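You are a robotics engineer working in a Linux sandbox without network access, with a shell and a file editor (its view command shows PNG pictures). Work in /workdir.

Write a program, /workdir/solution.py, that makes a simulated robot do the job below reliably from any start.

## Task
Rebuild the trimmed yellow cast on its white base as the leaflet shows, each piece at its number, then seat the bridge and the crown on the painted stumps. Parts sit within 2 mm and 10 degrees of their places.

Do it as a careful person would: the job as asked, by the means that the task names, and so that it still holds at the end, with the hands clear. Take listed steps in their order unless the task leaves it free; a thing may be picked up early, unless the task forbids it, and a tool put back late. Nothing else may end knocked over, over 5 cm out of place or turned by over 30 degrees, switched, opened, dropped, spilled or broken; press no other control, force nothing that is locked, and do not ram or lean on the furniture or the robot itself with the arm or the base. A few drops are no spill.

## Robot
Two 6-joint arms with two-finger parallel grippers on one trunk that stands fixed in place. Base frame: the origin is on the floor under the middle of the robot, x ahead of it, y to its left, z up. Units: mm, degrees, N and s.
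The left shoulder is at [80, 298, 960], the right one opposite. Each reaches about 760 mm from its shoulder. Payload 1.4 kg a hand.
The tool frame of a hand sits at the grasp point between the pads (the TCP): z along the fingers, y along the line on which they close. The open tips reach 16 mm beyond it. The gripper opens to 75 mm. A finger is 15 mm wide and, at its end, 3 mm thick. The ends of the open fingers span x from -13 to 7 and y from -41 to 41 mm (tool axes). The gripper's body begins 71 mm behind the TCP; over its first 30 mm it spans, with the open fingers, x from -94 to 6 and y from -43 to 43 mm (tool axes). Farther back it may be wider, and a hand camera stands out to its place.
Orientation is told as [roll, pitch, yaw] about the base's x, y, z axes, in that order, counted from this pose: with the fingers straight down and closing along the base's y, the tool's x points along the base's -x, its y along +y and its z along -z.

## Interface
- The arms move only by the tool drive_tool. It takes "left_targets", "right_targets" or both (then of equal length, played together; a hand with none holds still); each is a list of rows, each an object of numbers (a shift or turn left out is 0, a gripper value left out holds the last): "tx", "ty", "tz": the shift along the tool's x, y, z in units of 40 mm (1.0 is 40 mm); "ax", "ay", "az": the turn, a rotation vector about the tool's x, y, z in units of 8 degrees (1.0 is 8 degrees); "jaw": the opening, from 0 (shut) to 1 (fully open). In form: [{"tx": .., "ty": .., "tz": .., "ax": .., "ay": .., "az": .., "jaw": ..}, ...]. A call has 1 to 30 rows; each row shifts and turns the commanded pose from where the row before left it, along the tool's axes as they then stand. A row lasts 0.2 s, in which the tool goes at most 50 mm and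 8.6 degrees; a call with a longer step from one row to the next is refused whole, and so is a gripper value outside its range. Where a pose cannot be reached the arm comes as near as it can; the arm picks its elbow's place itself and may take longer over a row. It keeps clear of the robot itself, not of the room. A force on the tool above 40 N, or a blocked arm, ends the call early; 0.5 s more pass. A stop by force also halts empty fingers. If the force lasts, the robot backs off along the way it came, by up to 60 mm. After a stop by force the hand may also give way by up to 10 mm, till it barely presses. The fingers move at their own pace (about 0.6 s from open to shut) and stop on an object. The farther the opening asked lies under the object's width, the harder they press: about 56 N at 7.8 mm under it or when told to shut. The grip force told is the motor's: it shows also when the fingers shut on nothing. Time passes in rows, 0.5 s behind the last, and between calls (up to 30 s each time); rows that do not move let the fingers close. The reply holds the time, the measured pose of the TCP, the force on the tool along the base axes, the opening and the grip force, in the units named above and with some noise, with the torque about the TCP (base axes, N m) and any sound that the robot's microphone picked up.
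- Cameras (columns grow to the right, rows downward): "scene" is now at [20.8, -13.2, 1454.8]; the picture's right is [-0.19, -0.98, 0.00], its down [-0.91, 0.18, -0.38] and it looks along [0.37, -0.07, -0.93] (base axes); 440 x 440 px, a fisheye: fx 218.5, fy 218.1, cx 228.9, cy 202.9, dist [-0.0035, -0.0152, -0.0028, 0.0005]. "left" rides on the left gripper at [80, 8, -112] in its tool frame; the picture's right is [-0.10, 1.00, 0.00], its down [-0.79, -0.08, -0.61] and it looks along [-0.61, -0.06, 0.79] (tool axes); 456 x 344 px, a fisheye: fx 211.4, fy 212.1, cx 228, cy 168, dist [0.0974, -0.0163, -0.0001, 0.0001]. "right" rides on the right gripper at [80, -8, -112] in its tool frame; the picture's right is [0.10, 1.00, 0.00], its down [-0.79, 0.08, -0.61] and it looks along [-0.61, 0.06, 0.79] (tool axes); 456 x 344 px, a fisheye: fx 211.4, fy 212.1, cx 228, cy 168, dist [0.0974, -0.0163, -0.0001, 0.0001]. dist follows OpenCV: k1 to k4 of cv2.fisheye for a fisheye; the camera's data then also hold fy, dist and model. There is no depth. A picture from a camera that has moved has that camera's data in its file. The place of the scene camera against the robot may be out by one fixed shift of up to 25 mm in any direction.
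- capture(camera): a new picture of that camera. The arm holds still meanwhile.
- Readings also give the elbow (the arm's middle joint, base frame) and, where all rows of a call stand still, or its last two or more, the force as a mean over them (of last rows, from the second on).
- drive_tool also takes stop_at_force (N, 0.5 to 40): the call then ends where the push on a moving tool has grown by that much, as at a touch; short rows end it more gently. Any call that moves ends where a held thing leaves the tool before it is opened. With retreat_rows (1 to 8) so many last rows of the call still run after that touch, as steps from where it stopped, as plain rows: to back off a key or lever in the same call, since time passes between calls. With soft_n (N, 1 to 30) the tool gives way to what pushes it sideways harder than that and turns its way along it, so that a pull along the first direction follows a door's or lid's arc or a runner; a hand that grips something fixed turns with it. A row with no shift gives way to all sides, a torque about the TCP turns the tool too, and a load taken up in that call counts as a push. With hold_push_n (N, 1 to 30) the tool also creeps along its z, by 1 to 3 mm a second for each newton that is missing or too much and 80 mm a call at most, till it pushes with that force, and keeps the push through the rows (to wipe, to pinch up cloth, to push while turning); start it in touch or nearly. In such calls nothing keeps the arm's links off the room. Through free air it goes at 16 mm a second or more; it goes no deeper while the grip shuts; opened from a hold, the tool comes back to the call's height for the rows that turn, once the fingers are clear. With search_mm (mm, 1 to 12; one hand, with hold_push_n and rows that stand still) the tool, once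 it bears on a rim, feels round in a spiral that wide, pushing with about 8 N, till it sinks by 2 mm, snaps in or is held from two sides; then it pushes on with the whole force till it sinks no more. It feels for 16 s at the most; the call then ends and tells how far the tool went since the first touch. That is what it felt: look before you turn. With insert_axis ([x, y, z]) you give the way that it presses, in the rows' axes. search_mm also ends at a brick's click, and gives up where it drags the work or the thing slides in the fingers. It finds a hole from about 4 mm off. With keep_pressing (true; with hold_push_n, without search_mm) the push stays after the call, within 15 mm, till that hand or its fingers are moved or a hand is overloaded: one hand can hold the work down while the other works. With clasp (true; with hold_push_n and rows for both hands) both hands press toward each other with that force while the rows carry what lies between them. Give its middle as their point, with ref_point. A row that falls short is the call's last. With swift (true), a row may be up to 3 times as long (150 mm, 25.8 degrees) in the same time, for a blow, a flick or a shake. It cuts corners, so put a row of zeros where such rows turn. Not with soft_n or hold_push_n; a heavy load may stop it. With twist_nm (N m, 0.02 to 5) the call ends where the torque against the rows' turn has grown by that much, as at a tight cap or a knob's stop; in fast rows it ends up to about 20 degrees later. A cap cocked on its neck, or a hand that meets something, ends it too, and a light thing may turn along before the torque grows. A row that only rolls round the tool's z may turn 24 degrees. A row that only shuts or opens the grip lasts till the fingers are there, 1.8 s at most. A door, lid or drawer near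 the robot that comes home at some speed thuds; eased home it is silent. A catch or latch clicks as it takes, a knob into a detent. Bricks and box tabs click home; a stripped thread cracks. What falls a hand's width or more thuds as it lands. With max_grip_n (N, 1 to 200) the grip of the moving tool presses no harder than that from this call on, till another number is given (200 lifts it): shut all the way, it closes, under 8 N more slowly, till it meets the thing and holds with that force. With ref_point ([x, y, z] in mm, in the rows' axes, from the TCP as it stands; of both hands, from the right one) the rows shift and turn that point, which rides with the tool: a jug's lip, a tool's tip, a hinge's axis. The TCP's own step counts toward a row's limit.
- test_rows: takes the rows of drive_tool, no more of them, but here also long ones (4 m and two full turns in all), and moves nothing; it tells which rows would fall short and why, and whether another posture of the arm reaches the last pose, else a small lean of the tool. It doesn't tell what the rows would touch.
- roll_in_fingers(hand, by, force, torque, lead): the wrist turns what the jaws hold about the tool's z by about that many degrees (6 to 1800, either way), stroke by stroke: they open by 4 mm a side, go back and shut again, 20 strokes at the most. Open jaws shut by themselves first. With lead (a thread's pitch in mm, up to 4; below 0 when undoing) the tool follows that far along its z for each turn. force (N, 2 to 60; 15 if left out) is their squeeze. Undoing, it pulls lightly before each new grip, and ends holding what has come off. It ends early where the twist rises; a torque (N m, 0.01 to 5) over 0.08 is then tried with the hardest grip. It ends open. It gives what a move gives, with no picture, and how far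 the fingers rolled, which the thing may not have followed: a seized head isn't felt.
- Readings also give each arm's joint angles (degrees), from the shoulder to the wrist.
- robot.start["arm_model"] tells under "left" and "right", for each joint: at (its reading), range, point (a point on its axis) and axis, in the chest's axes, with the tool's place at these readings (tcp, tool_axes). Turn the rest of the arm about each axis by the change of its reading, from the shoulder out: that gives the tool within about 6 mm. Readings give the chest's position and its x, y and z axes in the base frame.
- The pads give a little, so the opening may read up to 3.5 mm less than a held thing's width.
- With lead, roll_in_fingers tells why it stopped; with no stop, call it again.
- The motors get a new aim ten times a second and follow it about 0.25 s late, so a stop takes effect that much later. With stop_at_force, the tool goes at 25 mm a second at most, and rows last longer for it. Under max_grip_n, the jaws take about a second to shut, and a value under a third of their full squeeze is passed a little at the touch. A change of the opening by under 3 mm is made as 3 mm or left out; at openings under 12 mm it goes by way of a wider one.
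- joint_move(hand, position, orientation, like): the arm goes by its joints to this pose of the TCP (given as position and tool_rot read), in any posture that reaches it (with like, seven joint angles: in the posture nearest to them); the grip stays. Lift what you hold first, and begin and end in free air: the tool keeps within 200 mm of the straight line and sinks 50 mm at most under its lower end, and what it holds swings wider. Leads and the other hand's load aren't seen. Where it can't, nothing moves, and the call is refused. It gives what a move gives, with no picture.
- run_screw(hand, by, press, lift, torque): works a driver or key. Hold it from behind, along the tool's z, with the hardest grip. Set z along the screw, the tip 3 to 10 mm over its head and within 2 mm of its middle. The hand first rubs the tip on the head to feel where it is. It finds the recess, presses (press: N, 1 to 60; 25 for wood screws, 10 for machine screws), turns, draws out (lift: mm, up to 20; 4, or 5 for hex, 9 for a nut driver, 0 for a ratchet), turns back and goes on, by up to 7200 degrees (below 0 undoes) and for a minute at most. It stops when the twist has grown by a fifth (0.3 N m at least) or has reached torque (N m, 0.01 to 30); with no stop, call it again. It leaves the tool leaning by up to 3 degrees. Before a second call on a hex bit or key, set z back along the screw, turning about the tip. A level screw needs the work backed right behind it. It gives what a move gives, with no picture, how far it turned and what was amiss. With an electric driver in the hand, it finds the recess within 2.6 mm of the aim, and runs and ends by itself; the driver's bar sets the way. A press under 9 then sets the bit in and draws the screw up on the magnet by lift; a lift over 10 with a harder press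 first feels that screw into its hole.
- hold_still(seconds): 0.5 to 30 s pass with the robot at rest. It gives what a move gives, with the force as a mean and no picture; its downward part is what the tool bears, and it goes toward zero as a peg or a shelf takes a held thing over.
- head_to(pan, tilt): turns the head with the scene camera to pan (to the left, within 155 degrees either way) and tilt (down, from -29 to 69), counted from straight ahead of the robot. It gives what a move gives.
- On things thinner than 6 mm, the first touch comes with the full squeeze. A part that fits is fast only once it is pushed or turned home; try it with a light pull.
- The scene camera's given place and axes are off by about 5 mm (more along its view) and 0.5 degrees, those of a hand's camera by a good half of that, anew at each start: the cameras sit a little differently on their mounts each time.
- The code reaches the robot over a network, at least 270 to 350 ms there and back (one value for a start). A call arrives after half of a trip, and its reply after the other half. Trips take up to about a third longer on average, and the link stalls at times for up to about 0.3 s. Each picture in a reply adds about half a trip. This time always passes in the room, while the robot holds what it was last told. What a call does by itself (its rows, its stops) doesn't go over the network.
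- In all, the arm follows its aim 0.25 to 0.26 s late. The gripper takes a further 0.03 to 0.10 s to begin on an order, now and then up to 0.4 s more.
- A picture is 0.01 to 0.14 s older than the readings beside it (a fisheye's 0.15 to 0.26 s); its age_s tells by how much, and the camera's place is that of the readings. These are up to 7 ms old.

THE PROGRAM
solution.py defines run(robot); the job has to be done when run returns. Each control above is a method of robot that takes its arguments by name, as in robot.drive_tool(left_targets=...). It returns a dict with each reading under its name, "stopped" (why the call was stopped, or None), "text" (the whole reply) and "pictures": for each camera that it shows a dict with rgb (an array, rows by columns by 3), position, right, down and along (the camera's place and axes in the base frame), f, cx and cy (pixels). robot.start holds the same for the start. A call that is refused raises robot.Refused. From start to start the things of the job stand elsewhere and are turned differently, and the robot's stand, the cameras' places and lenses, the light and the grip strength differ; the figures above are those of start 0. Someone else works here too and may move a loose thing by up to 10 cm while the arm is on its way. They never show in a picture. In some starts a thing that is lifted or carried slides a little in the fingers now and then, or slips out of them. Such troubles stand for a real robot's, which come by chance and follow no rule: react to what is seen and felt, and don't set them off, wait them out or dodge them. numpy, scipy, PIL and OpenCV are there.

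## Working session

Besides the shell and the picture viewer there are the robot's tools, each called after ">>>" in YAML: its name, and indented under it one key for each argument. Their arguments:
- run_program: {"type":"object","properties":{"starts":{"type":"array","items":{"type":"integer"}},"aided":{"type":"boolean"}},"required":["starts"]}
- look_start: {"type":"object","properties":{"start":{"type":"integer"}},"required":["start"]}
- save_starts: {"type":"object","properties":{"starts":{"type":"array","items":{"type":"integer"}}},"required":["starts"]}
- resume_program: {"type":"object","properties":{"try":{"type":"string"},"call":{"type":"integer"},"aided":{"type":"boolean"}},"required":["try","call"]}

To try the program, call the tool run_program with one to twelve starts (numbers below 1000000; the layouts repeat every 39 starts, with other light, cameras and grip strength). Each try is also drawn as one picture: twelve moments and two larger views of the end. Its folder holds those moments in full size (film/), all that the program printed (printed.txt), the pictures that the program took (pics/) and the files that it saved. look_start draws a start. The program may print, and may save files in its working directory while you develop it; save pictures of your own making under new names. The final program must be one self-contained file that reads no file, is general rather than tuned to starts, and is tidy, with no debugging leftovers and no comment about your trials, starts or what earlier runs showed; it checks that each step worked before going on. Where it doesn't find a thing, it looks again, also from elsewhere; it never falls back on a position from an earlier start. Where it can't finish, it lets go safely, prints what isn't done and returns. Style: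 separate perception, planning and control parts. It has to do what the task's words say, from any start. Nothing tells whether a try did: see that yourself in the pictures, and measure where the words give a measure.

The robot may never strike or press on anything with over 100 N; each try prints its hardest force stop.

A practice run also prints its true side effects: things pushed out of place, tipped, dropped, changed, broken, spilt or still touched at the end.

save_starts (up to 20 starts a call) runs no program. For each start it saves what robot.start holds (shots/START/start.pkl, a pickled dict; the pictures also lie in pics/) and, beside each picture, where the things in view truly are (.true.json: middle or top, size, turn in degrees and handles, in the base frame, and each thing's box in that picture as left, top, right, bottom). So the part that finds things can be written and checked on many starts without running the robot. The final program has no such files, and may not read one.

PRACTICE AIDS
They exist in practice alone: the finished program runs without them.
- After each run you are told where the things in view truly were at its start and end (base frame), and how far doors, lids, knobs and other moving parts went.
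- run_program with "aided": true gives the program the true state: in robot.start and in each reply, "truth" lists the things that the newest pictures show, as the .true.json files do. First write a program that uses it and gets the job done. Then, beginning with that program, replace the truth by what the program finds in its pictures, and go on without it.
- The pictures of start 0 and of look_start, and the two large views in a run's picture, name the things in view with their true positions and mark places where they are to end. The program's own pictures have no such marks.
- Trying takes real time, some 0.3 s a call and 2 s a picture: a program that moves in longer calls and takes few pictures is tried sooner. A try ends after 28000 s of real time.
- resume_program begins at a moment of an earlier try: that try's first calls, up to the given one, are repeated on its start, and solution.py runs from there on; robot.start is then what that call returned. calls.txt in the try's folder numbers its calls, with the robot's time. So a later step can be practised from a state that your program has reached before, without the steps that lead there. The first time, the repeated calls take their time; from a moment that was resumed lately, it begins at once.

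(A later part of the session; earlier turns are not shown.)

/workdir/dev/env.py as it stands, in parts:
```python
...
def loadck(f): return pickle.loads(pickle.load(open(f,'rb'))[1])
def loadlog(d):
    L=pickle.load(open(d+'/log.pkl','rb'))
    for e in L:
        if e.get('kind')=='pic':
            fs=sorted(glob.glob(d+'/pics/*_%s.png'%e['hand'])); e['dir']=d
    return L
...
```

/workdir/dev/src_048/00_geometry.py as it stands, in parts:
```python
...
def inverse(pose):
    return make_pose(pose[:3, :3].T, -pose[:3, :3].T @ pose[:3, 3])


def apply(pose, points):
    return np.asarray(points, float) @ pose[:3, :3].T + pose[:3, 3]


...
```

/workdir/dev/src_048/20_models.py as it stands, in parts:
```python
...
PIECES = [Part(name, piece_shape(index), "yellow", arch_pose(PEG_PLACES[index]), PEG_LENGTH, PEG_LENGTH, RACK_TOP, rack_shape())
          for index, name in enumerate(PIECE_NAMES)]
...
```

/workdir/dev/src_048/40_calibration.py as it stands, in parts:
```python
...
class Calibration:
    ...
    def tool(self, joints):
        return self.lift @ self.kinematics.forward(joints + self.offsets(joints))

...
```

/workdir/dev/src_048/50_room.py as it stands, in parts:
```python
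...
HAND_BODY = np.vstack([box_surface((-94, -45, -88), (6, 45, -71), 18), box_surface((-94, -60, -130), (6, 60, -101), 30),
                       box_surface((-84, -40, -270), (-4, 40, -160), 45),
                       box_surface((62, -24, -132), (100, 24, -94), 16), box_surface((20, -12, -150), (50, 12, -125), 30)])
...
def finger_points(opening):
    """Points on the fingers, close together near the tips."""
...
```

```bash
cd /workdir && cat src/60_arm.py; cat dev/t_cr7.py; cat dev/t_cr6.py; cat dev/t_tr.py; cat dev/t_dump.py; cat dev/sv.py
```

```text
# ======================================================================================
# Control: one arm.
# ======================================================================================

class Arm:
    """Moves an arm along paths of joints, making up for their softness, friction and play."""

    STIFFNESS = np.array([80, 80, 80, 10, 10, 10.0])
    LAG = np.array([0.30, 0.72, 0.62, 0.55, 0.42, 0.40])
    SAG = np.array([0.0, 0.12, 0.08, -0.03, 0.0, 0.0])
    PLAY = np.array([0.24, 0.0, 0.0, 0.0, 0.05, 0.04])
    LEAST_STEP = np.array([0.18, 0.35, 0.40, 0.40, 0.32, 0.22])
    SCATTER = np.array([0.16, 0.17, 0.22, 0.17, 0.14, 0.12])

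    def __init__(self, robot, hand):
        self.robot, self.hand = robot, hand
        self.calibration = Calibration(hand)
        self.kinematics = self.calibration.kinematics
        self.jaw = 1.0
        self.joints = None
        self.discords = []
        self._read(robot.start)
        self.command = self.kinematics.forward(self.motors)

    def _read(self, reply, passed=()):
        """Takes the motors' angles; the joints trail them through their play."""
        axes = Rotation.from_euler("xyz", reply[self.hand + "_tool_rot"], degrees=True).as_matrix()
        self.motors = self.kinematics.solve(make_pose(axes @ FINGERS_DOWN[:3, :3], reply[self.hand + "_position"]))
        joints = self.motors if self.joints is None else self.joints
        for command in passed:
            joints = np.clip(joints, command - self.LAG - self.PLAY, command + self.LAG + self.PLAY)
        self.joints = np.clip(joints, self.motors - self.PLAY, self.motors + self.PLAY)
        self.opening = reply[self.hand + "_width"]
        self.reply = reply

    @property
    def tool(self):
        return self.calibration.tool(self.joints)

    @property
    def relaxed(self):
        """The command under which no joint is pulled from where it is."""
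        return self.motors - self.SAG

    def reset_command(self):
        """Makes the commanded pose known again, by commanding the pose that is read."""
        command = self.kinematics.forward(self.relaxed)
        angles = Rotation.from_matrix(command[:3, :3] @ FINGERS_DOWN[:3, :3]).as_euler("xyz", degrees=True)
        try:
            self._read(self.robot.joint_move(hand=self.hand, position=command[:3, 3].tolist(), orientation=angles.tolist()))
        except self.robot.Refused:
            say('REFUSED', self.motors.round()) #DEV
            if np.abs(self.kinematics.solve(self.command) - self.motors).max() < 2:
                return
        self.command = command

    def look(self):
        """Takes a picture. Its camera's place, less its steady offset from the readings, tells where the arm has settled."""
        picture = Picture(self.robot.capture(camera=self.hand)["pictures"][self.hand], self.calibration.white)
        tool = picture.camera @ inverse(self.calibration.nominal_mount)
        self.discords.append((self.kinematics.forward(self.motors) - tool)[:3, 3])
        motors = self.kinematics.solve(shift(*np.median(self.discords[-15:], 0)) @ tool)
        self.motors, self.joints = motors, np.clip(self.joints, motors - self.PLAY, motors + self.PLAY)
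        picture.joints, picture.opening = self.joints, self.opening
        picture.camera = self.calibration.camera(self.joints)
        return picture

    def send(self, commands, **options):
        """Plays commanded joints, a row each, or more where the step is too long."""
        poses = [self.command]
        for pose in self.kinematics.forward(self.kinematics.limited(np.asarray(commands), 3)):
            count = int(np.max(np.divide(separation(poses[-1], pose), (48, 8.2)))) + 1
            poses += [between(poses[-1], pose, (k + 1) / count) for k in range(count)]
        for first in range(0, len(poses) - 1, 30):
            batch, rows = poses[first:first + 31], []
            for last, pose in zip(batch, batch[1:]):
                twist = to_twist(inverse(last) @ pose)
                steps = np.r_[twist[:3] / 40, np.degrees(twist[3:]) / 8].tolist()
                rows.append(dict(zip(("tx", "ty", "tz", "ax", "ay", "az"), steps), jaw=self.jaw))
            was = self.motors #DEV
            reply = self.robot.drive_tool(**{self.hand + "_targets": rows}, **options)
            self._read(reply, () if reply["stopped"] else self.kinematics.solve(np.array(batch)))
            self.command = batch[-1]
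            note(kind='send', hand=self.hand, by=sys._getframe(1).f_code.co_name, was=was, now=self.motors, commands=self.kinematics.solve(np.array(batch))) #DEV
            if 'short' in reply['text']: say('SHORT', reply['text'][reply['text'].index('short')-60:][:160]) #DEV
            if reply["stopped"]:
                self.reset_command()
                kind = Blocked if "blocked" in reply["stopped"] else Trouble
                raise kind("the %s arm was stopped: %s" % (self.hand, reply["stopped"]))

    def led(self, path):
        """The commands that draw the joints along a path, and the one that lets them rest at its end."""
        steps = np.diff(np.vstack([self.joints, path]), axis=0)
        share = np.abs(steps).max(1, keepdims=True) / (np.abs(steps).max(1).sum() + 1e-9)
        ways = np.tanh((steps / (share + 1e-9) / 0.2) ** 3)
        ends = path[-1] + self.PLAY * ways[-1] + (self.motors - self.joints) * (1 - np.abs(ways[-1]))
        return list(path + (self.LAG + self.PLAY) * ways + (self.motors - self.joints) * (1 - np.abs(ways)) - self.SAG), ends - self.SAG

    def paced(self, waypoints, speed):
        """Rows along straight stretches of joints, starting and ending gently; speed is in mm a row."""
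        corners = np.vstack([self.joints, waypoints])
        fine = np.vstack([np.linspace(a, b, 12, endpoint=False) for a, b in zip(corners, corners[1:])] + [corners[-1:]])
        poses = self.kinematics.forward(fine)
        moves = np.linalg.norm(np.diff(poses[:, :3, 3], axis=0), axis=1)
        turns = Rotation.from_matrix(poses[1:, :3, :3] @ poses[:-1, :3, :3].transpose(0, 2, 1)).magnitude()
        way = np.r_[0, np.cumsum(np.maximum(moves / speed, np.degrees(turns) / min(7.0, speed / 3)) + 1e-9)]
        count = int(np.ceil(way[-1])) + 2
        pace = np.minimum(1, np.minimum(np.arange(1, count + 1), np.arange(count, 0, -1)) / 3)
        marks = np.cumsum(pace) / pace.sum() * way[-1]
        return np.array([np.interp(marks, way, column) for column in fine.T]).T

    def glide(self, waypoints, speed=38, rest=1):
        if np.abs(self.kinematics.solve(self.command) - self.motors).max() > 7:
            self.reset_command()
        commands, end = self.led(self.paced(np.atleast_2d(waypoints), speed))
        self.send(commands + commands[-1:] + [end] * rest)

    def line_to(self, pose):
        return self.calibration.joints_for(np.array([between(self.tool, pose, f) for f in np.linspace(0, 1, 7)[1:]]))

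    def slide(self, pose, speed=8):
        """Moves the tool straight to a pose, as far as the joints allow."""
        self.glide(self.kinematics.limited(self.line_to(pose)), speed)

    def rise(self, height, speed=7):
        self.slide(shift(0, 0, height) @ self.tool, speed)

    def relax(self):
        self.send([self.relaxed])

    def lower(self, pose):
        """Lowers the tool gently to about a pose, until it bears on something. Returns whether it does."""
        self.slide(shift(0, 0, -2) @ pose, 4)
        while self.tool[2, 3] > pose[2, 3] - 12:
            height = self.tool[2, 3]
            self.slide(make_pose(pose[:3, :3], (*pose[:2, 3], height - 5)), 4)
            note(kind='lower',z=height-pose[2,3],moved=height-self.tool[2,3]) #DEV
            if height - self.tool[2, 3] < 1.8:
                return True
        return False

    def set_fingers(self, opening, rows=3, **options):
        self.jaw = float(np.clip(opening / FULL_OPENING, 0, 1))
        self.send([self.kinematics.solve(self.command)] * rows, **options)

    def jacobian(self, point):
        return self.kinematics.jacobian(self.joints + self.calibration.offsets(self.joints), point)

    def load(self, force, point):
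        """What to add to a command so that a point of the tool pushes down with a force (N)."""
        return np.degrees(np.degrees(self.jacobian(point)[2]) / 1000 * -force / self.STIFFNESS)

    def miss(self, pose, point):
        """The shift (mm) and the turn (degrees) that a point of the tool lacks to be at a pose."""
        change = change_between(self.tool @ shift(*point), pose @ shift(*point))
        return np.r_[change[:3], np.degrees(change[3:])]

    def small_step(self, change, point, weights, moving=(0, 0, 0, 0, 0, 0)):
        """The joints' step that best gives a point of the tool a small shift (mm) and turn (degrees).

        A joint either sticks or slips by some tenths of a degree, so only those move that help,
        besides those that are moving anyway. The first joint has too much play to be of use.
        """
        jacobian, wanted = np.asarray(weights)[:, None] * self.jacobian(point), np.asarray(weights) * change
        best = (np.inf, np.zeros(6))
        for chosen in itertools.product((False,), *[(False, True)] * 5):
            chosen = np.logical_or(chosen, moving)
            columns, step = jacobian[:, chosen], np.zeros(6)
            step[chosen] = np.linalg.solve(columns.T @ columns + 0.05 * np.eye(chosen.sum()), columns.T @ wanted)
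            doubt = np.hypot(0.7 * self.SCATTER, np.maximum(self.LEAST_STEP - np.abs(step), 0)) * (chosen & ~np.array(moving, bool))
            spread = jacobian * doubt * np.array([1, 1, 0 if any(moving) else 1, 1, 1, 1])[:, None]
            cost = ((wanted - jacobian @ step) ** 2).sum() + (spread ** 2).sum()
            if cost < best[0]:
                best = (cost, step)
        return best[1]

    def stepped(self, step):
        """The commands that draw the joints by a small step, and that let them rest there."""
        way = np.sign(step)
        rest = np.where(way == 0, self.motors, self.joints + step + self.PLAY * way) - self.SAG
        return rest + self.LAG * way, rest

    def nudge(self, change, point, weights):
        """One small step toward a shift and a turn of a point of the tool."""
        drawn, rest = self.stepped(self.small_step(change, point, weights))
        self.send([(self.relaxed + drawn) / 2] + [drawn] * 3 + [rest])

    def peck(self, change, point, bearing):
        """Moves a point of the tool over a surface and sets it down with a light push; the shoulder does the lifting."""
        shoulder = np.eye(6)[1]
        step = self.small_step(change, point, (1, 1, 3, 0.25, 0.25, 0.25), shoulder)
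        up = shoulder / self.jacobian(point)[2, 1]
        lead = np.sign(up) * self.LAG
        drawn, rest = self.stepped(step * (1 - shoulder))
        landing = rest + step * shoulder - lead
        rows = [self.relaxed + 2 * up + lead] * 2 if bearing else []
        high = step * shoulder + 2 * up + lead if bearing else 0
        self.send(rows + [drawn + high] * 2 + [rest + high] + [landing - 1.5 * up] * 2
                  + [landing + self.load(force, point) for force in (1.5, 3, 3, 3)])

    def press(self, force, point, shake=1.0):
        """Pushes down at a point of the tool, and shakes the wrist a little so that nothing jams."""
        load = self.load(force, point)
        pushing = self.relaxed + load * min(1, 7.5 / np.abs(load).max())
        sways = [(0, 0, 0, *shake * size * np.array([np.cos(a), np.sin(a), np.cos(2 * a)]))
                 for a, size in zip(np.arange(8) * np.pi / 2, (1, 1, 1, 1, 0.7, 0.7, 0.4, 0.4))]
        with contextlib.suppress(Blocked):
            self.send([(self.relaxed + pushing) / 2, pushing] + [pushing + sway for sway in sways] + [pushing])
exec(open("/workdir/dev/env.py").read())
import types
L=loadlog('runs/048_start23'); ims=[]
for grp,pt in (((994,996,999,1001),(493,-167)),((1277,1279,1282,1284),(366,-159))):
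    views=[]
    for e in L:
        if e['kind']=='examine' and e['call'] in grp:
            rgb,cam,op,tool=e['views'][0]; p=logpic(dict(rgb=rgb,camera=cam,joints=None,opening=op)); views.append(View(p,cam,[(fingers(op),tool)],information(2.5,1.0)))
    point=np.r_[pt,744.5]; patches=[Patch(v,'porcelain',point,13) for v in views]
    for rest in CROWN.rests:
        if abs(rest[2,2])<.9: continue
        f,fit=max((refit(Find(CROWN,shift(*pt,BENCH)@turn('z',y)@rest,False,BENCH),views,patches,7,1,8 if lean(rest)>1 else .4,15) for y in range(0,180,30)),key=lambda a:a[0].score)
        print(grp[0],round(lean(rest)),'%.2f sup %.2f'%(f.score,fit.support),[round(agreement(CROWN,types.SimpleNamespace(poses=[T],support=0),[v]),2) for v,T in zip(views,fit.poses)])
        for v,T in zip(views,fit.poses):
            v2=replace(v,others=[(CROWN.shape,T)]); ims.append(draw(v2,[(CROWN.shape,T)],180,20,text='%.2f'%unit(v.camera[:3,3]-point)[2],ticks=False,centre=v.picture.project(apply(T,CROWN.middle))))
sheet(ims,8)
exec(open("/workdir/dev/env.py").read())
C=pickle.load(open('dev/crowns.pkl','rb')); bad=0
for k in eval(sys.argv[1]):
    o=C[k]; views=[]; point=o['point']
    for rgb,cam,op,tool in o['views']:
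        p=logpic(dict(rgb=rgb,camera=cam,joints=None,opening=op)); views.append(View(p,cam,[(fingers(op),tool)],information(2.5,1.0)))
    t0=time.time(); F=identify([CROWN],views,np.r_[o['truth']['centre'][:2],744.5],False,BENCH,range(0,360,12)); t=o['truth']
    best={}
    for f in F: best.setdefault(int(np.digitize(lean(f.pose),[30,102,150])),f)
    f=F[0]; sides=[unit(v.camera[:3,3]-f.middle) for v in views]
    print(k,'t%d'%t['tilt'],'f%d'%lean(f.pose),'OK ' if abs(lean(f.pose)-t['tilt'])<16 else 'BAD',[round(float(best[c].score),2) for c in sorted(best)],'face %.1f'%max(-f.pose[:3,2]@s for s in sides),'yaw %d'%((heading(f.pose)-t['yaw']+90)%180-90) if t['tilt']<5 else '','%.0fs'%(time.time()-t0))
# say.txt with the true pose of the part beside each line
exec(open("dev/env.py").read())
d='runs/'+sys.argv[1]; lo,hi=int(sys.argv[2]),int(sys.argv[3]); name=sys.argv[4]
L=pickle.load(open(d+'/log.pkl','rb')); ev=[]; last=None
for e in L:
    if lo<=e['call']<=hi:
        if e['kind']=='shot' and e.get('truth'):
            t=[t for t in e['truth'] if name in t['name']]
            if t:
                t=t[0]; k=np.r_[t['centre'],t['tilt'],t['yaw']]
                own=[T for p,T in e['parts'] if name in p.name]; P=[p for p in PARTS if name in p.name][0]
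                if last is None or (np.abs(k-last)[:4].max()>4 and e['what']!='held') or abs(k[3]-last[3])>6 or e.get('first'):
                    ev.append((e['call'],'    true %s t%d y%d'%(np.int32(k[:3]),k[3],k[4])+(' | %s %s l%d %.2f'%(e['what'],np.int32(apply(own[0],P.middle)),lean(own[0]),e['score']) if own else '')))
                last=k
        if e['kind']=='examine' and e['finds'] and name in e['finds'][0][0] and e['count']>0 and e['finds'][0][2]>0.8:
            ev.append((e['call'],'    exam l%d %s %.2f'%(lean(e['finds'][0][1]),e['finds'][0][1][2,:2].round(1),e['finds'][0][2])))
tr=[l[9:75].strip() for l in open(d+'/printed.txt') if l.startswith('Trouble')]
for l in open(d+'/say.txt'):
    a=l.split(); c=int(a[0]); s=' '.join(a[1:]) if len(a)>1 else 'TROUBLE '+(tr.pop(0) if tr else '')
    if lo<=c<=hi: ev.append((c+.5,s[:130]))
for c,s in sorted(ev): print(int(c),s)
exec(open("dev/env.py").read())
d='runs/'+sys.argv[1]; lo,hi=int(sys.argv[2]),int(sys.argv[3]); name=sys.argv[4]
for e in pickle.load(open(d+'/log.pkl','rb')):
    if lo<=e['call']<=hi:
        if e['kind']=='send': print(e['call'],e['by'],'cmd',(e['commands'][-2]-e['was']).round(1),'got',(e['now']-e['was']).round(1))
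        if e['kind']=='shot':
            t=[t for t in (e.get('truth') or []) if name in t['name']]
            print(e['call'],e['what'],'tip',apply(e['tool'],PAD_MIDDLE).round(1),'seen',apply(e['parts'][0][1],e['parts'][0][0].middle).round(1) if e['parts'] else '', t and (t[0]['centre'],t[0]['yaw'],t[0]['tilt']))
        if e['kind']=='lower': print(e['call'],'lower %.1f %.1f'%(e['z'],e['moved']))
exec(open('/workdir/dev/env.py').read())
def logview(e):
    d=json.load(open('/workdir/shots/0/pics/000_left.json')); d['rgb']=cv2.imdecode(e['rgb'],1); p=Picture(d)
    p.focal,p.centre,p.distortion,p.camera,p.joints,p.opening=e['focal'],e['centre'],e['dist'],e['camera'],e['joints'],e['opening']
    return View(p,p.camera,[(fingers(e['opening']),e['tool'])])
def shots(d,lo=0,hi=1e9,what=None):
    return [e for e in pickle.load(open(d+'/log.pkl','rb')) if e['kind']=='shot' and lo<=e['call']<=hi and (what is None or e['what'] in what)]
def tile(e,size=300,half=50):
    v=logview(e); bodies=[(p.shape,T) for p,T in e['parts']]
    if e.get('cast') is not None: bodies.append((cast_shape(tuple(e['seated'])),e['cast']))
    c=v.picture.project(apply(e['parts'][0][1],e['parts'][0][0].middle)) if e['parts'] else None
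    own=v.others; ims=None
    v.others=own+bodies[1:]+bodies[:1]
    return draw(v,bodies+own,size,half if c is not None else None,text='%d %s %s'%(e['call'],e['what'],' '.join('%.2f'%e[k] for k in('score','support') if k in e)),ticks=False,centre=c)
if sys.argv[0].endswith('sv.py'):
    d=glob.glob('/workdir/runs/%s*'%sys.argv[1])[0]; a=sys.argv[2:]
    E=shots(d,float(a[0]) if a else 0,float(a[1]) if len(a)>1 else 1e9,a[2].split(',') if len(a)>2 and a[2]!='-' else None)
    n=int(a[3]) if len(a)>3 else 15
    E=[E[k] for k in np.unique(np.linspace(0,len(E)-1,n).round().astype(int))]
    sheet([tile(e,half=float(a[4]) if len(a)>4 else 50) for e in E],min(5,len(E)))
```

```bash
cd /workdir && python dev/t_tr.py 048_start20 0 2000 blue | cut -c1-170 | head -70
```

```text
95     exam l0 [0. 0.] 1.32
109 CK 0
109 [('mol', 1.4, 90, '')] 9
112     true [503 140 754] t0 y-61
125 pick red die left tilt -7 off 0.9 tries 2 [-0. 1.4 1.1] w 9.9 9.5 9.0 F 22.5 sc 1.40 sank [0.3 -0.1 0.1]
143 in [0.3 -3.1 9.1] [-0.5 -0.7 4.7] P[0.2 -1. -1.] P[0.1 -1. -1.] aim [-0.1 -0.1 9.4] h -0.3 [0.5 -2.2 -1.6]
151 CK 1
151 check [-0. 0.1 -0.4 0.9] 1.44
155     true [503 140 754] t0 y-61
166 pick gap piece left tilt 0 off 0.9 tries 1 [-0.2 0.5 0.] w 14.0 13.5 13.0 F 22.0 sc 1.40 sank [-0.3 0.1 0.2]
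184 in [3.1 -3. 10.6] [-0.3 0.3 5.5] P[-0.7 0.2 0.8] P[-0.6 0.2 0.7] aim [-0.5 0.1 10.7] h -0.1 [0. 1.3 -1.]
192 CK 2
192 check [-0.1 0.8 0.2 -0.1] 1.45
196     true [503 140 754] t0 y-61 | sight [505 138 752] l0 1.15
205 pick blue die left tilt -15 off 1.4 tries 0 [-0.3 0.8 0.6] w 14.0 13.6 13.1 F 21.2 sc 1.38 sank [0.3 -0.1 -0.]
223 in [3.2 -3.8 9.8] [-0.2 0.4 6.2] P[0.1 0.4 0.2] P[0.2 0.5 0.1] aim [-0.3 0.1 9.9] h 0.1 [1.5 0.8 1.]
231 CK 3
231 check [-0.4 0.3 0.3 0.9] 1.34
235     true [406  59 798] t0 y57
244 pick short front piece left tilt 0 off 1.1 tries 0 [-0.2 0.1 0.9] w 16.0 15.9 15.5 F 21.5 sc 1.23 sank [0.5 -0.3 0.1]
262 in [2.9 -4.4 11.7] [-0.4 -0.1 6.9] P[-0.6 -0.4 2.1] P[-0.6 -0.6 2.] aim [-0.9 0.1 11.5] h 0.3 [-0.5 1. -1.7]
270 CK 4
270 check [-0.5 -0.2 -0.7 -0.1] 1.51
274     true [406  59 798] t0 y58
289 pick long front piece right tilt -15 off -0.4 tries 1 [0.2 0.2 -0.2] w 15.2 14.7 14.4 F 20.3 sc 1.41 sank [1.4 0.5 2.3]
309 in [2.8 -5.5 9.3] [-0. -0.7 5.6] P[-0. -0.5 -0.2] P[-0.4 -0.5 -0.6] aim [0.1 0.1 9.6] h -0.2 [-0.1 -0.3 -2.]
317     true [383  66 797] t90 y77
317 CK 5
317 check [-0.2 -0.2 0.1 0.2] 1.49
320     true [383  66 797] t90 y77
331 pick green die left tilt 0 off 1.3 tries 1 [0.1 -0.5 1.3] w 14.0 13.6 13.3 F 22.3 sc 1.31 sank [-0.2 0. -0.2]
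353 in [2.7 -3.3 11.6] [1. -0.7 7.7] P[0.3 -0.1 0.8] P[0. -0. 0.3] aim [0.9 -0.1 11.4] h -0.3 [0.6 0.7 0.3]
360 CK 6
360 check [-0.3 0.1 -0. -0.1] 1.3
364     true [383  66 797] t90 y77
375 pick molar piece right tilt 7 off 0.0 tries 1 [-0.1 0. 0.3] w 14.0 13.6 13.2 F 22.8 sc 1.28 sank [0.8 0.5 0.2]
385 put 90 [-1. -0.] 1 [0.3 0.2 0.9 0. -0. -0.4] -0.4
391     true [383  66 797] t90 y77
395     true [383  66 797] t90 y77
406 pick molar piece right tilt -45 off 0.3 tries 1 [-0.5 0.4 0.5] w 14.0 13.6 13.2 F 22.9 sc 1.17 sank [0.9 0.5 -0.]
417 put 0 [0. 0.] 1 [-1.2 0.5 4.5 0.2 0.1 0.4] 0.1
423     true [383  66 797] t90 y77
427     true [383  66 797] t90 y77
436 pick molar piece left tilt 0 off 2.7 tries 0 [-1.2 0.7 0.] w 14.0 13.6 13.3 F 22.0 sc 1.32 sank [0. -0.3 0.3]
456 in [3. -3. 10.7] [0.2 -0.2 7.1] P[0.1 0.4 0.6] P[0.1 0.2 0.7] aim [0.5 -0.1 10.7] h -0.1 [-1.7 1. -3.2]
463 CK 7
463 check [-0.2 0.1 -0.2 -1.] 1.22
466 review blue 9.0 0.74
468 check [7.3 -0.4 -0.6 -3.] 0.64
471 check [5.8 -3.5 0.7 -3.2] 0.76
487 check [9.5 -3. -1.3 0.6] 0.6
490 check [5.3 -3.5 0.8 -1.2] 0.72
505 check [9.1 -7.9 4.2 2.2] 0.55
508 check [5.7 -2.4 0.6 0.5] 0.7
518     exam l90 [ 1.  -0.1] 1.26
521     true [383  67 797] t90 y77 | sight [386  66 798] l90 1.15
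547 TROUBLE the left arm was stopped: stopped in row 2 (left hand): the held t
564     exam l90 [ 1.  -0.1] 1.33
567     true [384  66 797] t90 y85 | sight [388  65 798] l90 1.30
581 TROUBLE the fingers do not hold the blue die as meant
581 miss blue die w 14.0 28.1 0.0 5.0
596     exam l90 [-1.  -0.1] 1.25
596 TROUBLE no grip takes the blue die to its seat
631     exam l90 [-1.  -0.1] 1.22
631 TROUBLE no grip takes the blue die to its seat
664     exam l90 [-1.  -0.1] 1.25
664 TROUBLE no grip takes the blue die to its seat
699     exam l90 [-1.  -0.1] 1.27
699 TROUBLE no grip takes the blue die to its seat
731     exam l90 [ 1.  -0.1] 1.42
```

```bash
cd /workdir && for s in 23 25 27; do echo == $s; python dev/t_tr.py 048_start$s 0 2000 molar | grep -n -B4 -A5 "molar piece is not where" | cut -c1-150 | head -40; done
```

```text
== 23
41-461 pick molar piece right tilt -45 off 0.7 tries 1 [-1.7 0.5 0.9] w 14.0 13.6 13.0 F 23.7 sc 1.15 sank [0.1 0.1 0.1]
42-468     true [ 420 -209  785] t2 y99 | held [ 420 -207  783] l1 1.12
43-472 put 0 [0. 0.] 1 [6.5 -1.3 5.8 0. -0. -0.9] 0.0
44-478     true [ 422 -188  745] t90 y25 | sight [ 422 -189  751] l0 0.83
45:478 TROUBLE the molar piece is not where it was
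46-495     exam l90 [-1. -0.] 1.14
47-497     exam l90 [-1. -0.] 1.10
48-500     exam l90 [-1. -0.] 1.08
49-503     true [ 422 -188  745] t90 y25 | sight [ 423 -188  742] l90 1.06
50-512 pick molar piece right tilt 0 off 0.6 tries 0 [0.3 -1. 0.8] w 14.0 13.6 13.2 F 23.5 sc 1.06 sank [-0.5 -0.1 0.2]
== 25
44-446 pick molar piece right tilt -45 off 3.0 tries 3 [0.1 0.9 0.3] w 14.0 13.6 12.9 F 21.6 sc 1.33 sank [0.3 0.1 0.2]
45-452     true [ 362 -112  781] t3 y-59 | held [ 365 -111  783] l1 1.27
46-456 put 0 [0. 0.] 1 [1.7 1.3 7.2 -0.1 -0.1 -0.5] -0.6
47-462     true [ 381 -131  745] t90 y-123 | sight [ 381 -125  756] l0 0.62
48:462 TROUBLE the molar piece is not where it was
49-479     exam l90 [-1. -0.] 1.35
50-482     true [ 381 -131  745] t90 y-123 | sight [ 384 -131  740] l90 1.24
51-493 pick molar piece right tilt 7 off 2.0 tries 0 [1.1 0.2 -0.1] w 14.0 13.6 13.3 F 23.4 sc 1.23 sank [0.8 0.2 0.6]
52-504 put 90 [-1. -0.] 1 [-0.6 -0.7 2.9 -0. 0. 0.1] 0.6
53-510     true [414 -86 745] t90 y52 | sight [416 -86 744] l89 1.28
== 27
48-550 pick molar piece right tilt 37 off 0.6 tries 0 [-0.1 -0.1 0.4] w 14.0 13.4 13.1 F 17.8 sc 1.14 sank [-0.1 -0. -0.1]
49-556     true [382  -1 784] t1 y38 | held [385   0 784] l1 1.13
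50-561 put 0 [0. 0.] 2 [-1.6 -1.6 2.3 0.2 -0.2 -0.1] 0.1
51-567     true [392  19 747] t90 y-35 | sight [377   5 762] l0 0.36
52:567 TROUBLE the molar piece is not where it was
53-584     exam l90 [-0. -1.] 1.22
54-588     true [392  19 747] t90 y-35 | sight [394  18 746] l90 1.27
55-601 pick molar piece left tilt 0 off 3.5 tries 1 [0.4 0.6 0.3] w 9.9 9.5 9.1 F 22.0 sc 1.43 sank [0.4 0. 0.2]
56-611 put 90 [-0. -1.] 1 [0. -1.3 3.7 0.2 0.1 0.] 0.2
57-617     true [389  61 747] t90 y160 | sight [391  61 747] l89 1.02
```

```bash
cd /workdir && python - <<'E'
exec(open("dev/env.py").read())
L=loadlog('runs/048_start20')
for e in L:
    if 270<=e['call']<=318 and e['kind']=='shot':
        t=[t for t in (e.get('truth') or []) if 'blue' in t['name']]
        print(e['call'],e['what'],t and (t[0]['centre'],t[0]['yaw'],t[0]['tilt']))
E
python dev/sv.py 048_start20 290 318 - 10 110
```

```text
270 check ([406.0, 59.0, 798.0], 58.0, 0)
274 sight ([406.0, 59.0, 798.0], 58.0, 0)
276 sight ([406.0, 59.0, 798.0], 58.0, 0)
278 sight ([406.0, 59.0, 798.0], 58.0, 0)
280 sight ([406.0, 59.0, 798.0], 58.0, 0)
283 sight ([406.0, 59.0, 798.0], 58.0, 0)
285 sight ([406.0, 59.0, 798.0], 58.0, 0)
287 sight ([406.0, 59.0, 798.0], 58.0, 0)
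292 held ([406.0, 59.0, 798.0], 58.0, 0)
295 held ([406.0, 59.0, 798.0], 58.0, 0)
297 held ([406.0, 59.0, 798.0], 58.0, 0)
299 held ([406.0, 59.0, 798.0], 58.0, 0)
301 held ([406.0, 59.0, 798.0], 58.0, 0)
303 held ([406.0, 59.0, 798.0], 58.0, 0)
305 held ([406.0, 59.0, 798.0], 58.0, 0)
307 held ([406.0, 59.0, 798.0], 58.0, 0)
309 held ([406.0, 59.0, 798.0], 58.0, 0)
317 check ([383.0, 66.0, 797.0], 77.0, 90)
```

View /workdir/dev/a.png

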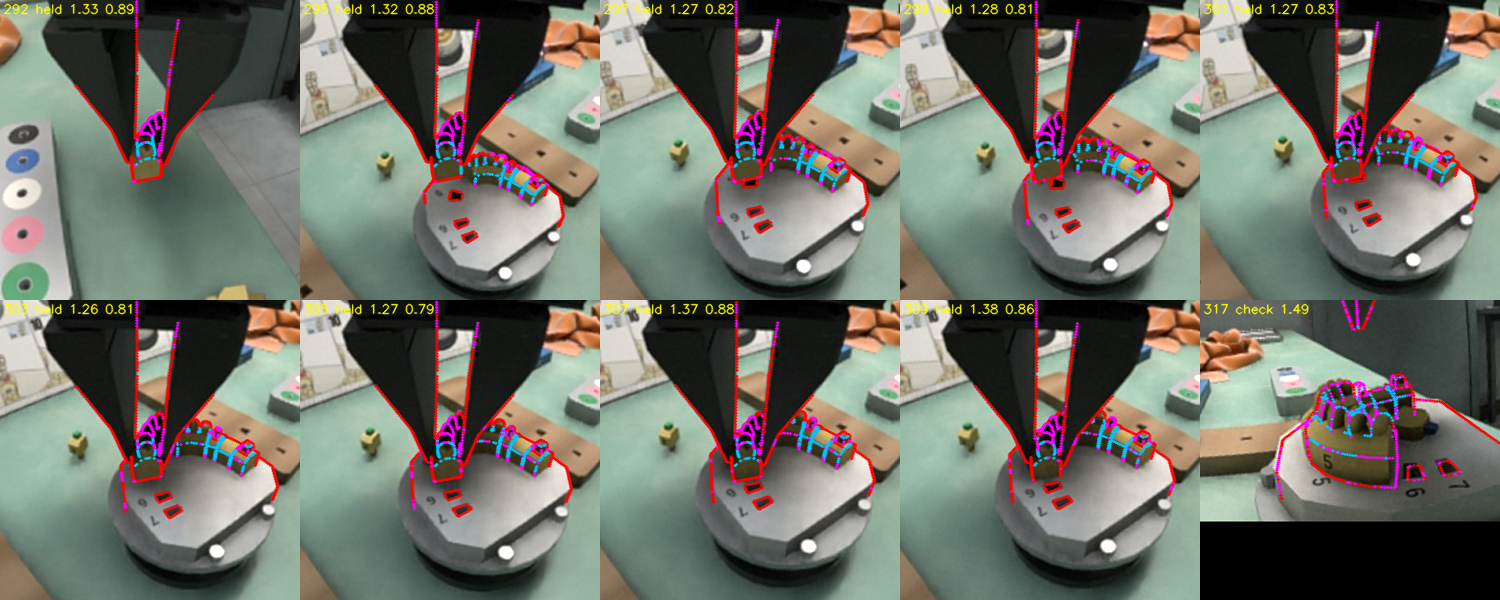

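```bash
cd /workdir && python dev/t_dump.py 048_start20 308 318 blue | cut -c1-200; grep -E "^ *(31[0-7])[ .:]" runs/048_start20/calls.txt | cut -c1-200; ls runs/048_start20; tail -5 runs/048_start20/printed.txt | cut -c1-300; cat src/55_routes.py | head -120
```

```text
308 press cmd [ 0.   3.8  2.1  1.4 -1.1 -0.4] got [ 0.1  0.1  0.4 -0.4 -0.1 -0. ]
309 held tip [391.4  93.4 801.2] seen [397.1  91.5 797. ] ([406.0, 59.0, 798.0], 58.0, 0)
310 relax cmd [-0.   1.7  0.9  0.9 -0.3 -0. ] got [ 0.1 -0.3 -0.1 -0.2  0.3 -0.1]
311 set_fingers cmd [-0.1  0.2 -0.   0.3 -0.3  0.1] got [-0.  -0.   0.2 -0.1 -0.  -0. ]
312 set_fingers cmd [-0.   0.2 -0.2  0.4 -0.3  0.1] got [-0.   0.   0.3 -0.2 -0.3 -0. ]
313 set_fingers cmd [-0.   0.2 -0.5  0.6 -0.   0.1] got [ 0.1  0.1 -0.1  0.1  0.1  0.1]
314 glide cmd [ 0.  -2.1 -5.7  6.8  0.   0. ] got [-0.  -1.6 -3.5  5.4 -0.  -0.1]
315 glide cmd [-52.4 -94.3  39.2 -18.5 -14.5 -54.8] got [-52.5 -94.7  39.8 -18.7 -14.4 -54.7]
316 glide cmd [ 28.   58.9  37.5 -59.3 -28.1 -24.2] got [ 28.   59.1  37.5 -59.1 -27.9 -24.1]
317 check tip [416.8  36.9 840.7] seen [397.4  92.2 799.5] ([383.0, 66.0, 797.0], 77.0, 90)
318 glide cmd [-13.2  26.4 -48.6  71.6  27.4  99.6] got [-13.3  26.8 -49.2  71.9  27.1  99.4]
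310 749.1 s drive_tool
311 751.0 s drive_tool
312 752.6 s drive_tool
313 754.1 s drive_tool
314 756.8 s drive_tool
315 762.2 s drive_tool
316 767.1 s drive_tool
317 767.5 s capture
calls.txt
ck_0.pkl
ck_1.pkl
ck_2.pkl
ck_3.pkl
ck_4.pkl
ck_5.pkl
ck_6.pkl
ck_7.pkl
film
film.png
log.pkl
pics
printed.txt
say.txt
solution.py
    ~~~~~~~~~~~~^^^^^^^^^^^^^^^^^^^^^^^^^^^^^^^^^^^^^^^^^^^^^^^^^
  File "solution.py", line 2959, in persist
    raise Hopeless("%s (%s)" % (failure, trouble))
<run_path>.Hopeless: the blue die is not seated (no grip takes the blue die to its seat)



# ======================================================================================
# Planning: routes, and places to look from.
# ======================================================================================

def upright_tool(yaw, pitch, roll=0.0):
    """A stack of tool poses at the origin, turned from fingers-down by angles in degrees."""
    yaw, pitch, roll = np.radians(np.broadcast_arrays(yaw, pitch, roll))
    poses = np.tile(np.eye(4), yaw.shape + (1, 1))
    poses[..., :3, :3] = rotations(2, yaw) @ rotations(1, pitch) @ rotations(0, roll) @ FINGERS_DOWN[:3, :3]
    return poses


def viewpoints(calibration, room, target, distances, aims, opening, slack=20.0):
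    """The reachable, clear tool poses that show the target at those distances and aims.

    An aim is the angle from the tool's z toward the fingers, as seen from the camera.
    Returns their joints, and the cameras' places.
    """
    outward = np.degrees(np.arctan2(*(target - calibration.kinematics.root)[1::-1]))
    yaw, pitch, roll, distance, aim = (a.ravel() for a in np.meshgrid(
        outward + np.arange(-110, 111, 20), np.arange(-66, 13, 11), (-22, 0, 22), distances, np.radians(aims)))
    poses = upright_tool(yaw, pitch, roll)
    in_tool = calibration.mount[:3, 3] + distance[:, None] * np.c_[-np.sin(aim), 0 * aim, np.cos(aim)]
    poses[:, :3, 3] = target - np.einsum("nij,nj->ni", poses[:, :3, :3], in_tool)
    joints = calibration.joints_for(poses)
    keep = (calibration.kinematics.margin(joints) > 5) & (poses[:, 2, 3] > BENCH + 54)
    poses, joints = poses[keep], joints[keep]
    keep = np.minimum(*room.clearance(poses, opening)) > slack
    return joints[keep], (poses[keep] @ calibration.mount)[:, :3, 3]


def posture_toward(calibration, room, target, distances, cost, slack):
    """The posture that shows a target from near by and from the side that costs least, or None, and its cost."""
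    joints, cameras = viewpoints(calibration, room, target, distances, (5, 14), 0, slack)
    if not len(joints):
        return None, np.inf
    costs = (cost(unit(cameras - target)) + np.linalg.norm(cameras - target, axis=1) / 250
             + np.abs(joints[:, 4:] - [90, 0]).sum(1) / 1200 + 0.15 * room.hidden(target, cameras, near=34))
    return joints[costs.argmin()], costs.min()


def calibration_posture(calibration, room, opening, tried, near):
    """A posture that shows the base: from afar a plain one, from near the one that is most unlike the others."""
    target = room.base[:3, 3]
    for distances in ((115, 150), (150, 190), (190, 240))[0 if near else 1:]:
        joints, cameras = viewpoints(calibration, room, target, distances, (10, 16), opening, 15 if near else 35)
        steep = unit(cameras - target)[:, 2]
        joints, steep = joints[steep > 0.6], steep[steep > 0.6]
        if len(joints) > 20:
            break
    if not len(joints):
        raise Trouble("an arm cannot look at the base")
    weights = [2, 1, 1, 1.5, 1.5, 1]
    unlike = np.min([np.linalg.norm((joints - other) * weights, axis=1) for other in tried or [0]], 0)
    plain = 100 * steep - np.abs(joints[:, 4:] - [90, 0]).sum(1)
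    return joints[np.argmax(unlike if near else np.minimum(unlike, 40) * 3 + plain)]


def route(calibration, room, start, goal, opening, load=None):
    """Waypoints of joints from start to goal that keep clear of the room, or None."""
    ends = calibration.tool(np.array([start, goal]))
    needed = np.minimum(15.0, np.minimum(*room.clearance(ends, opening, load=load)) - 1.5)
    lifts = [(0, 0), (22, 0), (45, 0), (80, 20), (130, 60), (60, 80), (190, 120)]

    def lowest(poses):
        return carried(poses, finger_points(opening) if load is None else load)[..., 2].min(-1)

    def raised(pose, rise, back):
        away = -room.leaflet[:3, 1] * back + [0, 0, rise]
        for drawn_in in (0, 25, 50, 90):
            joints = calibration.joints_for(shift(*(away - drawn_in * unit((pose[:3, 3] - calibration.kinematics.root) * [1, 1, 0]))) @ pose)
            if calibration.kinematics.margin(joints) > 0:
                break
        return joints

    def stretch(a, b, straight):
        joints = np.linspace(a, b, int(np.abs(b - a).max() / 2.5) + 2)
        if straight:
            poses = calibration.tool(joints)
            poses[:, :3, 3] = np.linspace(poses[0, :3, 3], poses[-1, :3, 3], len(poses))
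            joints = calibration.joints_for(poses)
        return joints[1:]

    for widening, (first, last) in itertools.product((0.15, 0.02), sorted(itertools.product(lifts, lifts), key=np.sum)):
        up, over = raised(ends[0], *first), raised(ends[1], *last)
        for straight in (True, False) if load is not None else (False, True):
            path = np.vstack([stretch(start, up, False), stretch(up, over, straight), stretch(over, goal, False)])
            if calibration.kinematics.margin(path).min() < min(0, calibration.kinematics.margin(np.array([start, goal])).min()) - 1:
                continue
            poses = calibration.tool(path)
            from_ends = np.linalg.norm(poses[:, None, :3, 3] - ends[:, :3, 3], axis=2)
            aside = np.linalg.norm(poses[:, None, :2, 3] - ends[:, :2, 3], axis=2)
            if (lowest(poses) < np.minimum((lowest(ends) - 2 + 0.3 * aside).min(1), BENCH + 44)).any():
                continue
            if (np.minimum(*room.clearance(poses, opening, load=load)) > np.minimum(needed + widening * from_ends, 20).min(1)).all():
                return path
    return None
```

```bash
cd /workdir && cat dev/t_nogrip.py | head -20; cat dev/harness.py | head -80; python - <<'E'
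exec(open("dev/env.py").read())
L=loadlog('runs/048_start20')
for e in L:
    if 313<=e['call']<=316 and e['kind']=='send':
        print(e['call'],e['hand'],len(e['commands']))
E
```

```text
exec(open('/workdir/dev/env.py').read())
w,=loadck(sys.argv[1]); room=w.room; cals=[a.calibration for a in w.arms]
p=PARTS[int(sys.argv[2])]; f=room.loose[p]
print('find',f.pose[:3,3].round(),heading(f.pose).round(),lean(f.pose),f.racked,'base',room.base[:3,3].round(),heading(room.base).round(),'leaflet',room.leaflet[:3,3].round(),heading(room.leaflet).round(),room.from_leaflet(f.middle))
for give in (0,.7,1.4,2.8):
    pl=Planner(p,room,cals,(),give)
    tools=f.pose@pl.grips.poses
    a=pl.rest_costs(pl.grips,f.pose,f.floor,False); b=pl.rest_costs(pl.grips,f.pose,f.floor,True)
    print(give,'reach',np.isfinite(a).sum(1),'clear',np.isfinite(b).sum(1),'finish',np.isfinite(pl.finish).sum(1))
im=cv2.applyColorMap(np.uint8(room.heights*4.3),cv2.COLORMAP_JET)
for q in room.loose.values(): cv2.circle(im,tuple(int(c) for c in cell_of(q.middle)[::-1]),3,(255,255,255) if q is f else (0,0,0),1)
cv2.circle(im,tuple(int(c) for c in cell_of(room.base[:3,3])[::-1]),15,(255,255,255),1)
cv2.imwrite('dev/a.png',cv2.resize(im[::-1,::-1][90:240,60:300],None,fx=4,fy=4,interpolation=0))


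import pickle, sys, types, base64, zlib, time, traceback
np.set_printoptions(suppress=True, precision=2, linewidth=200)
PROXY=None; LOG=[]
def get_proxy(): return PROXY
class Proxy:
    def __init__(self, robot):
        global PROXY
        self.r=robot; self.n=0; self.cap=1500; self.start=robot.start; self.Refused=robot.Refused; PROXY=self; self.last=robot.start
        m=types.ModuleType(__name__); m.__dict__.update(globals()); sys.modules[__name__]=m
    def __reduce__(self): return (get_proxy,())
    def __getattr__(self,name):
        if name.startswith('__'): raise AttributeError(name)
        def call(**k):
            if self.n>self.cap: raise RuntimeError('call cap')
            self.n+=1; self.last=getattr(self.r,name)(**k); return self.last
        return call
def checkpoint(name,*state):
    pickle.dump((PROXY.n,pickle.dumps(state)),open('ck_%s.pkl'%name,'wb')); say('CK',name)
def restore():
    n,s=pickle.loads(zlib.decompress(base64.b64decode(CK))); PROXY.n=n; PROXY.cap=n+MORE; return pickle.loads(s)
def note(**k): LOG.append(dict(k,call=PROXY.n))
def save_log(): pickle.dump(LOG,open('log.pkl','wb'))
def snap(arm,**k):
    p=arm.look(); note(kind='pic',hand=arm.hand,camera=p.camera,joints=p.joints,tool=arm.tool,opening=arm.opening,**k); return p
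def _by_name(name): return [p for p in PARTS if p.name==name][0]
Part.__reduce__=lambda self:(_by_name,(self.name,))

def fmt(c): return (np.asarray(c)*[1,1,1,57.3,57.3,57.3]).round(1)
def say(*a): open('say.txt','a').write(' '.join([str(PROXY.n)]+[re.sub(r' +',' ',str(x)).replace('[ ','[').replace(' ]',']') for x in a])+'\n')
import re
def shot(arm,view,what,parts,**k):
    p=view.picture; note(kind='shot',what=what,hand=arm.hand,rgb=cv2.imencode('.png',np.uint8(np.clip(p.rgb,0,255)))[1],camera=view.camera,opening=arm.opening,tool=arm.tool,joints=arm.joints,parts=parts,focal=p.focal,centre=p.centre,dist=p.distortion,truth=PROXY.last.get('truth'),**k)
TROUBLES=[]
def budget():
    TROUBLES.append(1)
    if len(TROUBLES)>=LIMIT: raise RuntimeError('too many troubles')
LIMIT=18
MORE=500
313 right 4
314 right 10
315 right 23
316 left 21
```

```bash
cd /workdir && python - <<'E'
exec(open("dev/env.py").read())
L=loadlog('runs/048_start20'); w,=loadck('runs/048_start20/ck_5.pkl'); room=w.room
blue=PIECES[2]; T=room.base@blue.seat; print(T[:3,3], [p.name for p in room.seated])
for e in L:
    if 313<=e['call']<=316 and e['kind']=='send':
        arm=[a for a in w.arms if a.hand==e['hand']][0]; op={'right':24,'left':0}[e['hand']]
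        J=e['commands']; J=np.vstack([np.linspace(a,b,4,endpoint=False) for a,b in zip(J,J[1:])])
        P=arm.calibration.tool(J); out=[]
        for p in P:
            pts=apply(inverse(T)@p,np.vstack([finger_points(op),HAND_BODY]))
            out.append((np.linalg.norm(pts-[0,0,10],axis=1).min(),*apply(p,(0,0,16))))
        out=np.array(out); k=out[:,0].argmin(); print(e['call'],e['hand'],k,len(out),out[k].round(1)); print(out[::4][:8].round(0)) if e['call'] in (314,315) else print(out[::4][-8:].round(0))
E
python - <<'E'
import cv2,glob
print(sorted(glob.glob('/workdir/runs/048_start20/film/*')))
E
grep -v Trouble /workdir/runs/048_start20/printed.txt | head -5; grep -n -i "sound\|thud" /workdir/runs/048_start20/*.txt | head
```

```text
[408.35  58.71 794.  ] ['red die', 'gap piece', 'blue die', 'short front piece', 'long front piece']
313 right 3 12 [ 20.9 392.2  94.4 798.8]
[[ 21. 392.  94. 799.]
 [ 21. 392.  94. 799.]
 [ 21. 392.  94. 799.]]
314 right 0 36 [ 20.9 392.2  94.4 798.8]
[[ 21. 392.  94. 799.]
 [ 27. 394.  98. 810.]
 [ 28. 394.  98. 814.]
 [ 31. 394.  97. 821.]
 [ 35. 394.  97. 827.]
 [ 40. 394.  97. 834.]
 [ 44. 394.  97. 838.]
 [ 45. 393.  97. 840.]]
315 right 0 88 [ 37.7 392.3  95.5 831.1]
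[[  38.  392.   96.  831.]
 [  40.  402.   86.  841.]
 [  56.  414.   77.  863.]
 [  89.  431.   61.  895.]
 [ 125.  445.   43.  927.]
 [ 162.  457.   23.  958.]
 [ 198.  467.    1.  990.]
 [ 235.  474.  -23. 1020.]]
316 left 72 80 [ 33.8 413.3  30.7 833.7]
[[175. 475.  88. 970.]
 [137. 465.  71. 935.]
 [ 99. 451.  55. 900.]
 [ 63. 434.  42. 866.]
 [ 42. 421.  34. 844.]
 [ 34. 413.  31. 834.]
 [ 34. 413.  31. 834.]
 [ 40. 419.  32. 841.]]
['/workdir/runs/048_start20/film/00_0s.png', '/workdir/runs/048_start20/film/01_51s.png', '/workdir/runs/048_start20/film/02_113s.png', '/workdir/runs/048_start20/film/03_199s.png', '/workdir/runs/048_start20/film/04_341s.png', '/workdir/runs/048_start20/film/05_527s.png', '/workdir/runs/048_start20/film/06_828s.png', '/workdir/runs/048_start20/film/07_1033s.png', '/workdir/runs/048_start20/film/08_1281s.png', '/workdir/runs/048_start20/film/09_1584s.png', '/workdir/runs/048_start20/film/10_1960s.png', '/workdir/runs/048_start20/film/11_2357s.png']
    self.place(part)
    ~~~~~~~~~~^^^^^^
  File "solution.py", line 3031, in place
    self.persist(attempt, 14, "the %s is not seated" % part.name)
    ~~~~~~~~~~~~^^^^^^^^^^^^^^^^^^^^^^^^^^^^^^^^^^^^^^^^^^^^^^^^^
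```

```bash
cd /workdir && python dev/t_dump.py 048_start20 518 583 blue | cut -c1-150 | grep -v "glide cmd" | head -70; python dev/sv.py 048_start20 519 583 - 15 70
```

```text
521 sight tip [386.6  67.1 824.4] seen [386.7  67.  798.6] ([383.0, 67.0, 797.0], 77.0, 90)
523 sight tip [386.6  67.1 815.3] seen [388.7  66.1 798.2] ([383.0, 67.0, 797.0], 77.0, 90)
525 sight tip [390.1  66.7 813.9] seen [386.8  65.3 798.1] ([383.0, 67.0, 797.0], 77.0, 90)
527 lower 3.4 0.1
528 sight tip [389.   65.8 806.2] seen [383.5  67.1 799.5] ([383.0, 66.0, 797.0], 77.0, 90)
530 sight tip [385.9  65.9 809.2] seen [383.7  66.4 799.6] ([383.0, 66.0, 797.0], 77.0, 90)
531 nudge cmd [-0.   1.  -0.1  0.   0.   0.6] got [-0.2 -0.   0.1 -0.1  0.   0.2]
532 sight tip [386.   65.7 808.6] seen [382.8  66.9 799.3] ([383.0, 66.0, 797.0], 77.0, 90)
533 nudge cmd [ 0.  -0.1 -0.1  1.3  0.   0.9] got [-0.1 -0.1  0.1  0.1  0.1  0.4]
534 sight tip [385.8  65.7 809. ] seen [384.   66.2 799.2] ([383.0, 66.0, 797.0], 77.0, 90)
535 nudge cmd [ 0.   0.9 -0.1  0.   0.   0. ] got [-0.  -0.   0.   0.   0.   0.1]
536 sight tip [385.8  65.7 809. ] seen [383.7  66.3 799.3] ([383.0, 66.0, 797.0], 77.0, 90)
537 nudge cmd [ 0.  -0.1 -0.1  1.2  0.   1.1] got [-0.1 -0.   0.   0.   0.   0.5]
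538 sight tip [385.7  65.7 809.1] seen [384.5  65.7 799. ] ([383.0, 66.0, 797.0], 77.0, 90)
539 nudge cmd [ 0.   0.9 -0.1  0.   0.6  1.3] got [-0.   0.1 -0.  -0.1  0.2  0.7]
540 sight tip [386.3  65.4 808.8] seen [384.8  65.6 798.9] ([383.0, 66.0, 797.0], 77.0, 90)
541 nudge cmd [-0.  -0.1 -0.1  1.   0.   1.1] got [ 0.1 -0.  -0.   0.1  0.1  0.5]
542 sight tip [386.3  65.4 809. ] seen [385.   65.3 798.9] ([383.0, 66.0, 797.0], 77.0, 90)
543 nudge cmd [-0.   0.9 -0.1  0.   0.   0.9] got [ 0.1  0.1 -0.  -0.1  0.2  0.5]
544 sight tip [386.8  65.3 808.8] seen [384.5  65.9 799.1] ([383.0, 66.0, 797.0], 77.0, 90)
545 set_fingers cmd [-0.   0.  -0.1  0.2 -0.1  0.1] got [-0.  -0.   0.   0.   0.   0.1]
546 set_fingers cmd [-0.   0.1 -0.1  0.2 -0.1  0. ] got [-0.   0.  -0.  -0.5 -0.  -0. ]
567 sight tip [388.2  68.  824.7] seen [388.   65.8 798.5] ([384.0, 66.0, 797.0], 85.0, 90)
569 sight tip [390.5  66.1 817.3] seen [387.   66.  798.7] ([384.0, 66.0, 797.0], 85.0, 90)
571 lower 5.9 -0.2
572 sight tip [391.9  67.3 808.4] seen [381.1  64.3 800.6] ([384.0, 66.0, 797.0], 85.0, 90)
574 sight tip [386.2  66.2 811.6] seen [383.2  65.1 800.6] ([384.0, 66.0, 797.0], 85.0, 90)
575 nudge cmd [ 0.  -0.1  0.9  0.   0.   1.6] got [-0.1  0.   0.2 -0.4  0.2  1.2]
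576 sight tip [386.8  66.5 811.1] seen [383.   64.2 804.9] ([384.0, 66.0, 797.0], 85.0, 90)
577 nudge cmd [ 0.  -0.1 -0.1  1.5  0.   1.5] got [-0.1  0.1 -0.2  0.5  0.   1. ]
578 sight tip [386.5  66.2 811.2] seen [383.7  64.7 800.5] ([384.0, 66.0, 797.0], 85.0, 90)
579 nudge cmd [ 0.  -0.1  0.9  0.   0.   1.1] got [ 0.   0.   0.1 -0.1  0.   0.6]
580 sight tip [386.5  66.1 810.9] seen [383.9  65.  800.4] ([384.0, 66.0, 797.0], 85.0, 90)
581 set_fingers cmd [-0.  -0.1  0.1  0.1 -0.1  0. ] got [ 0.1  0.   0.   0.   0.4 -0.2]
```

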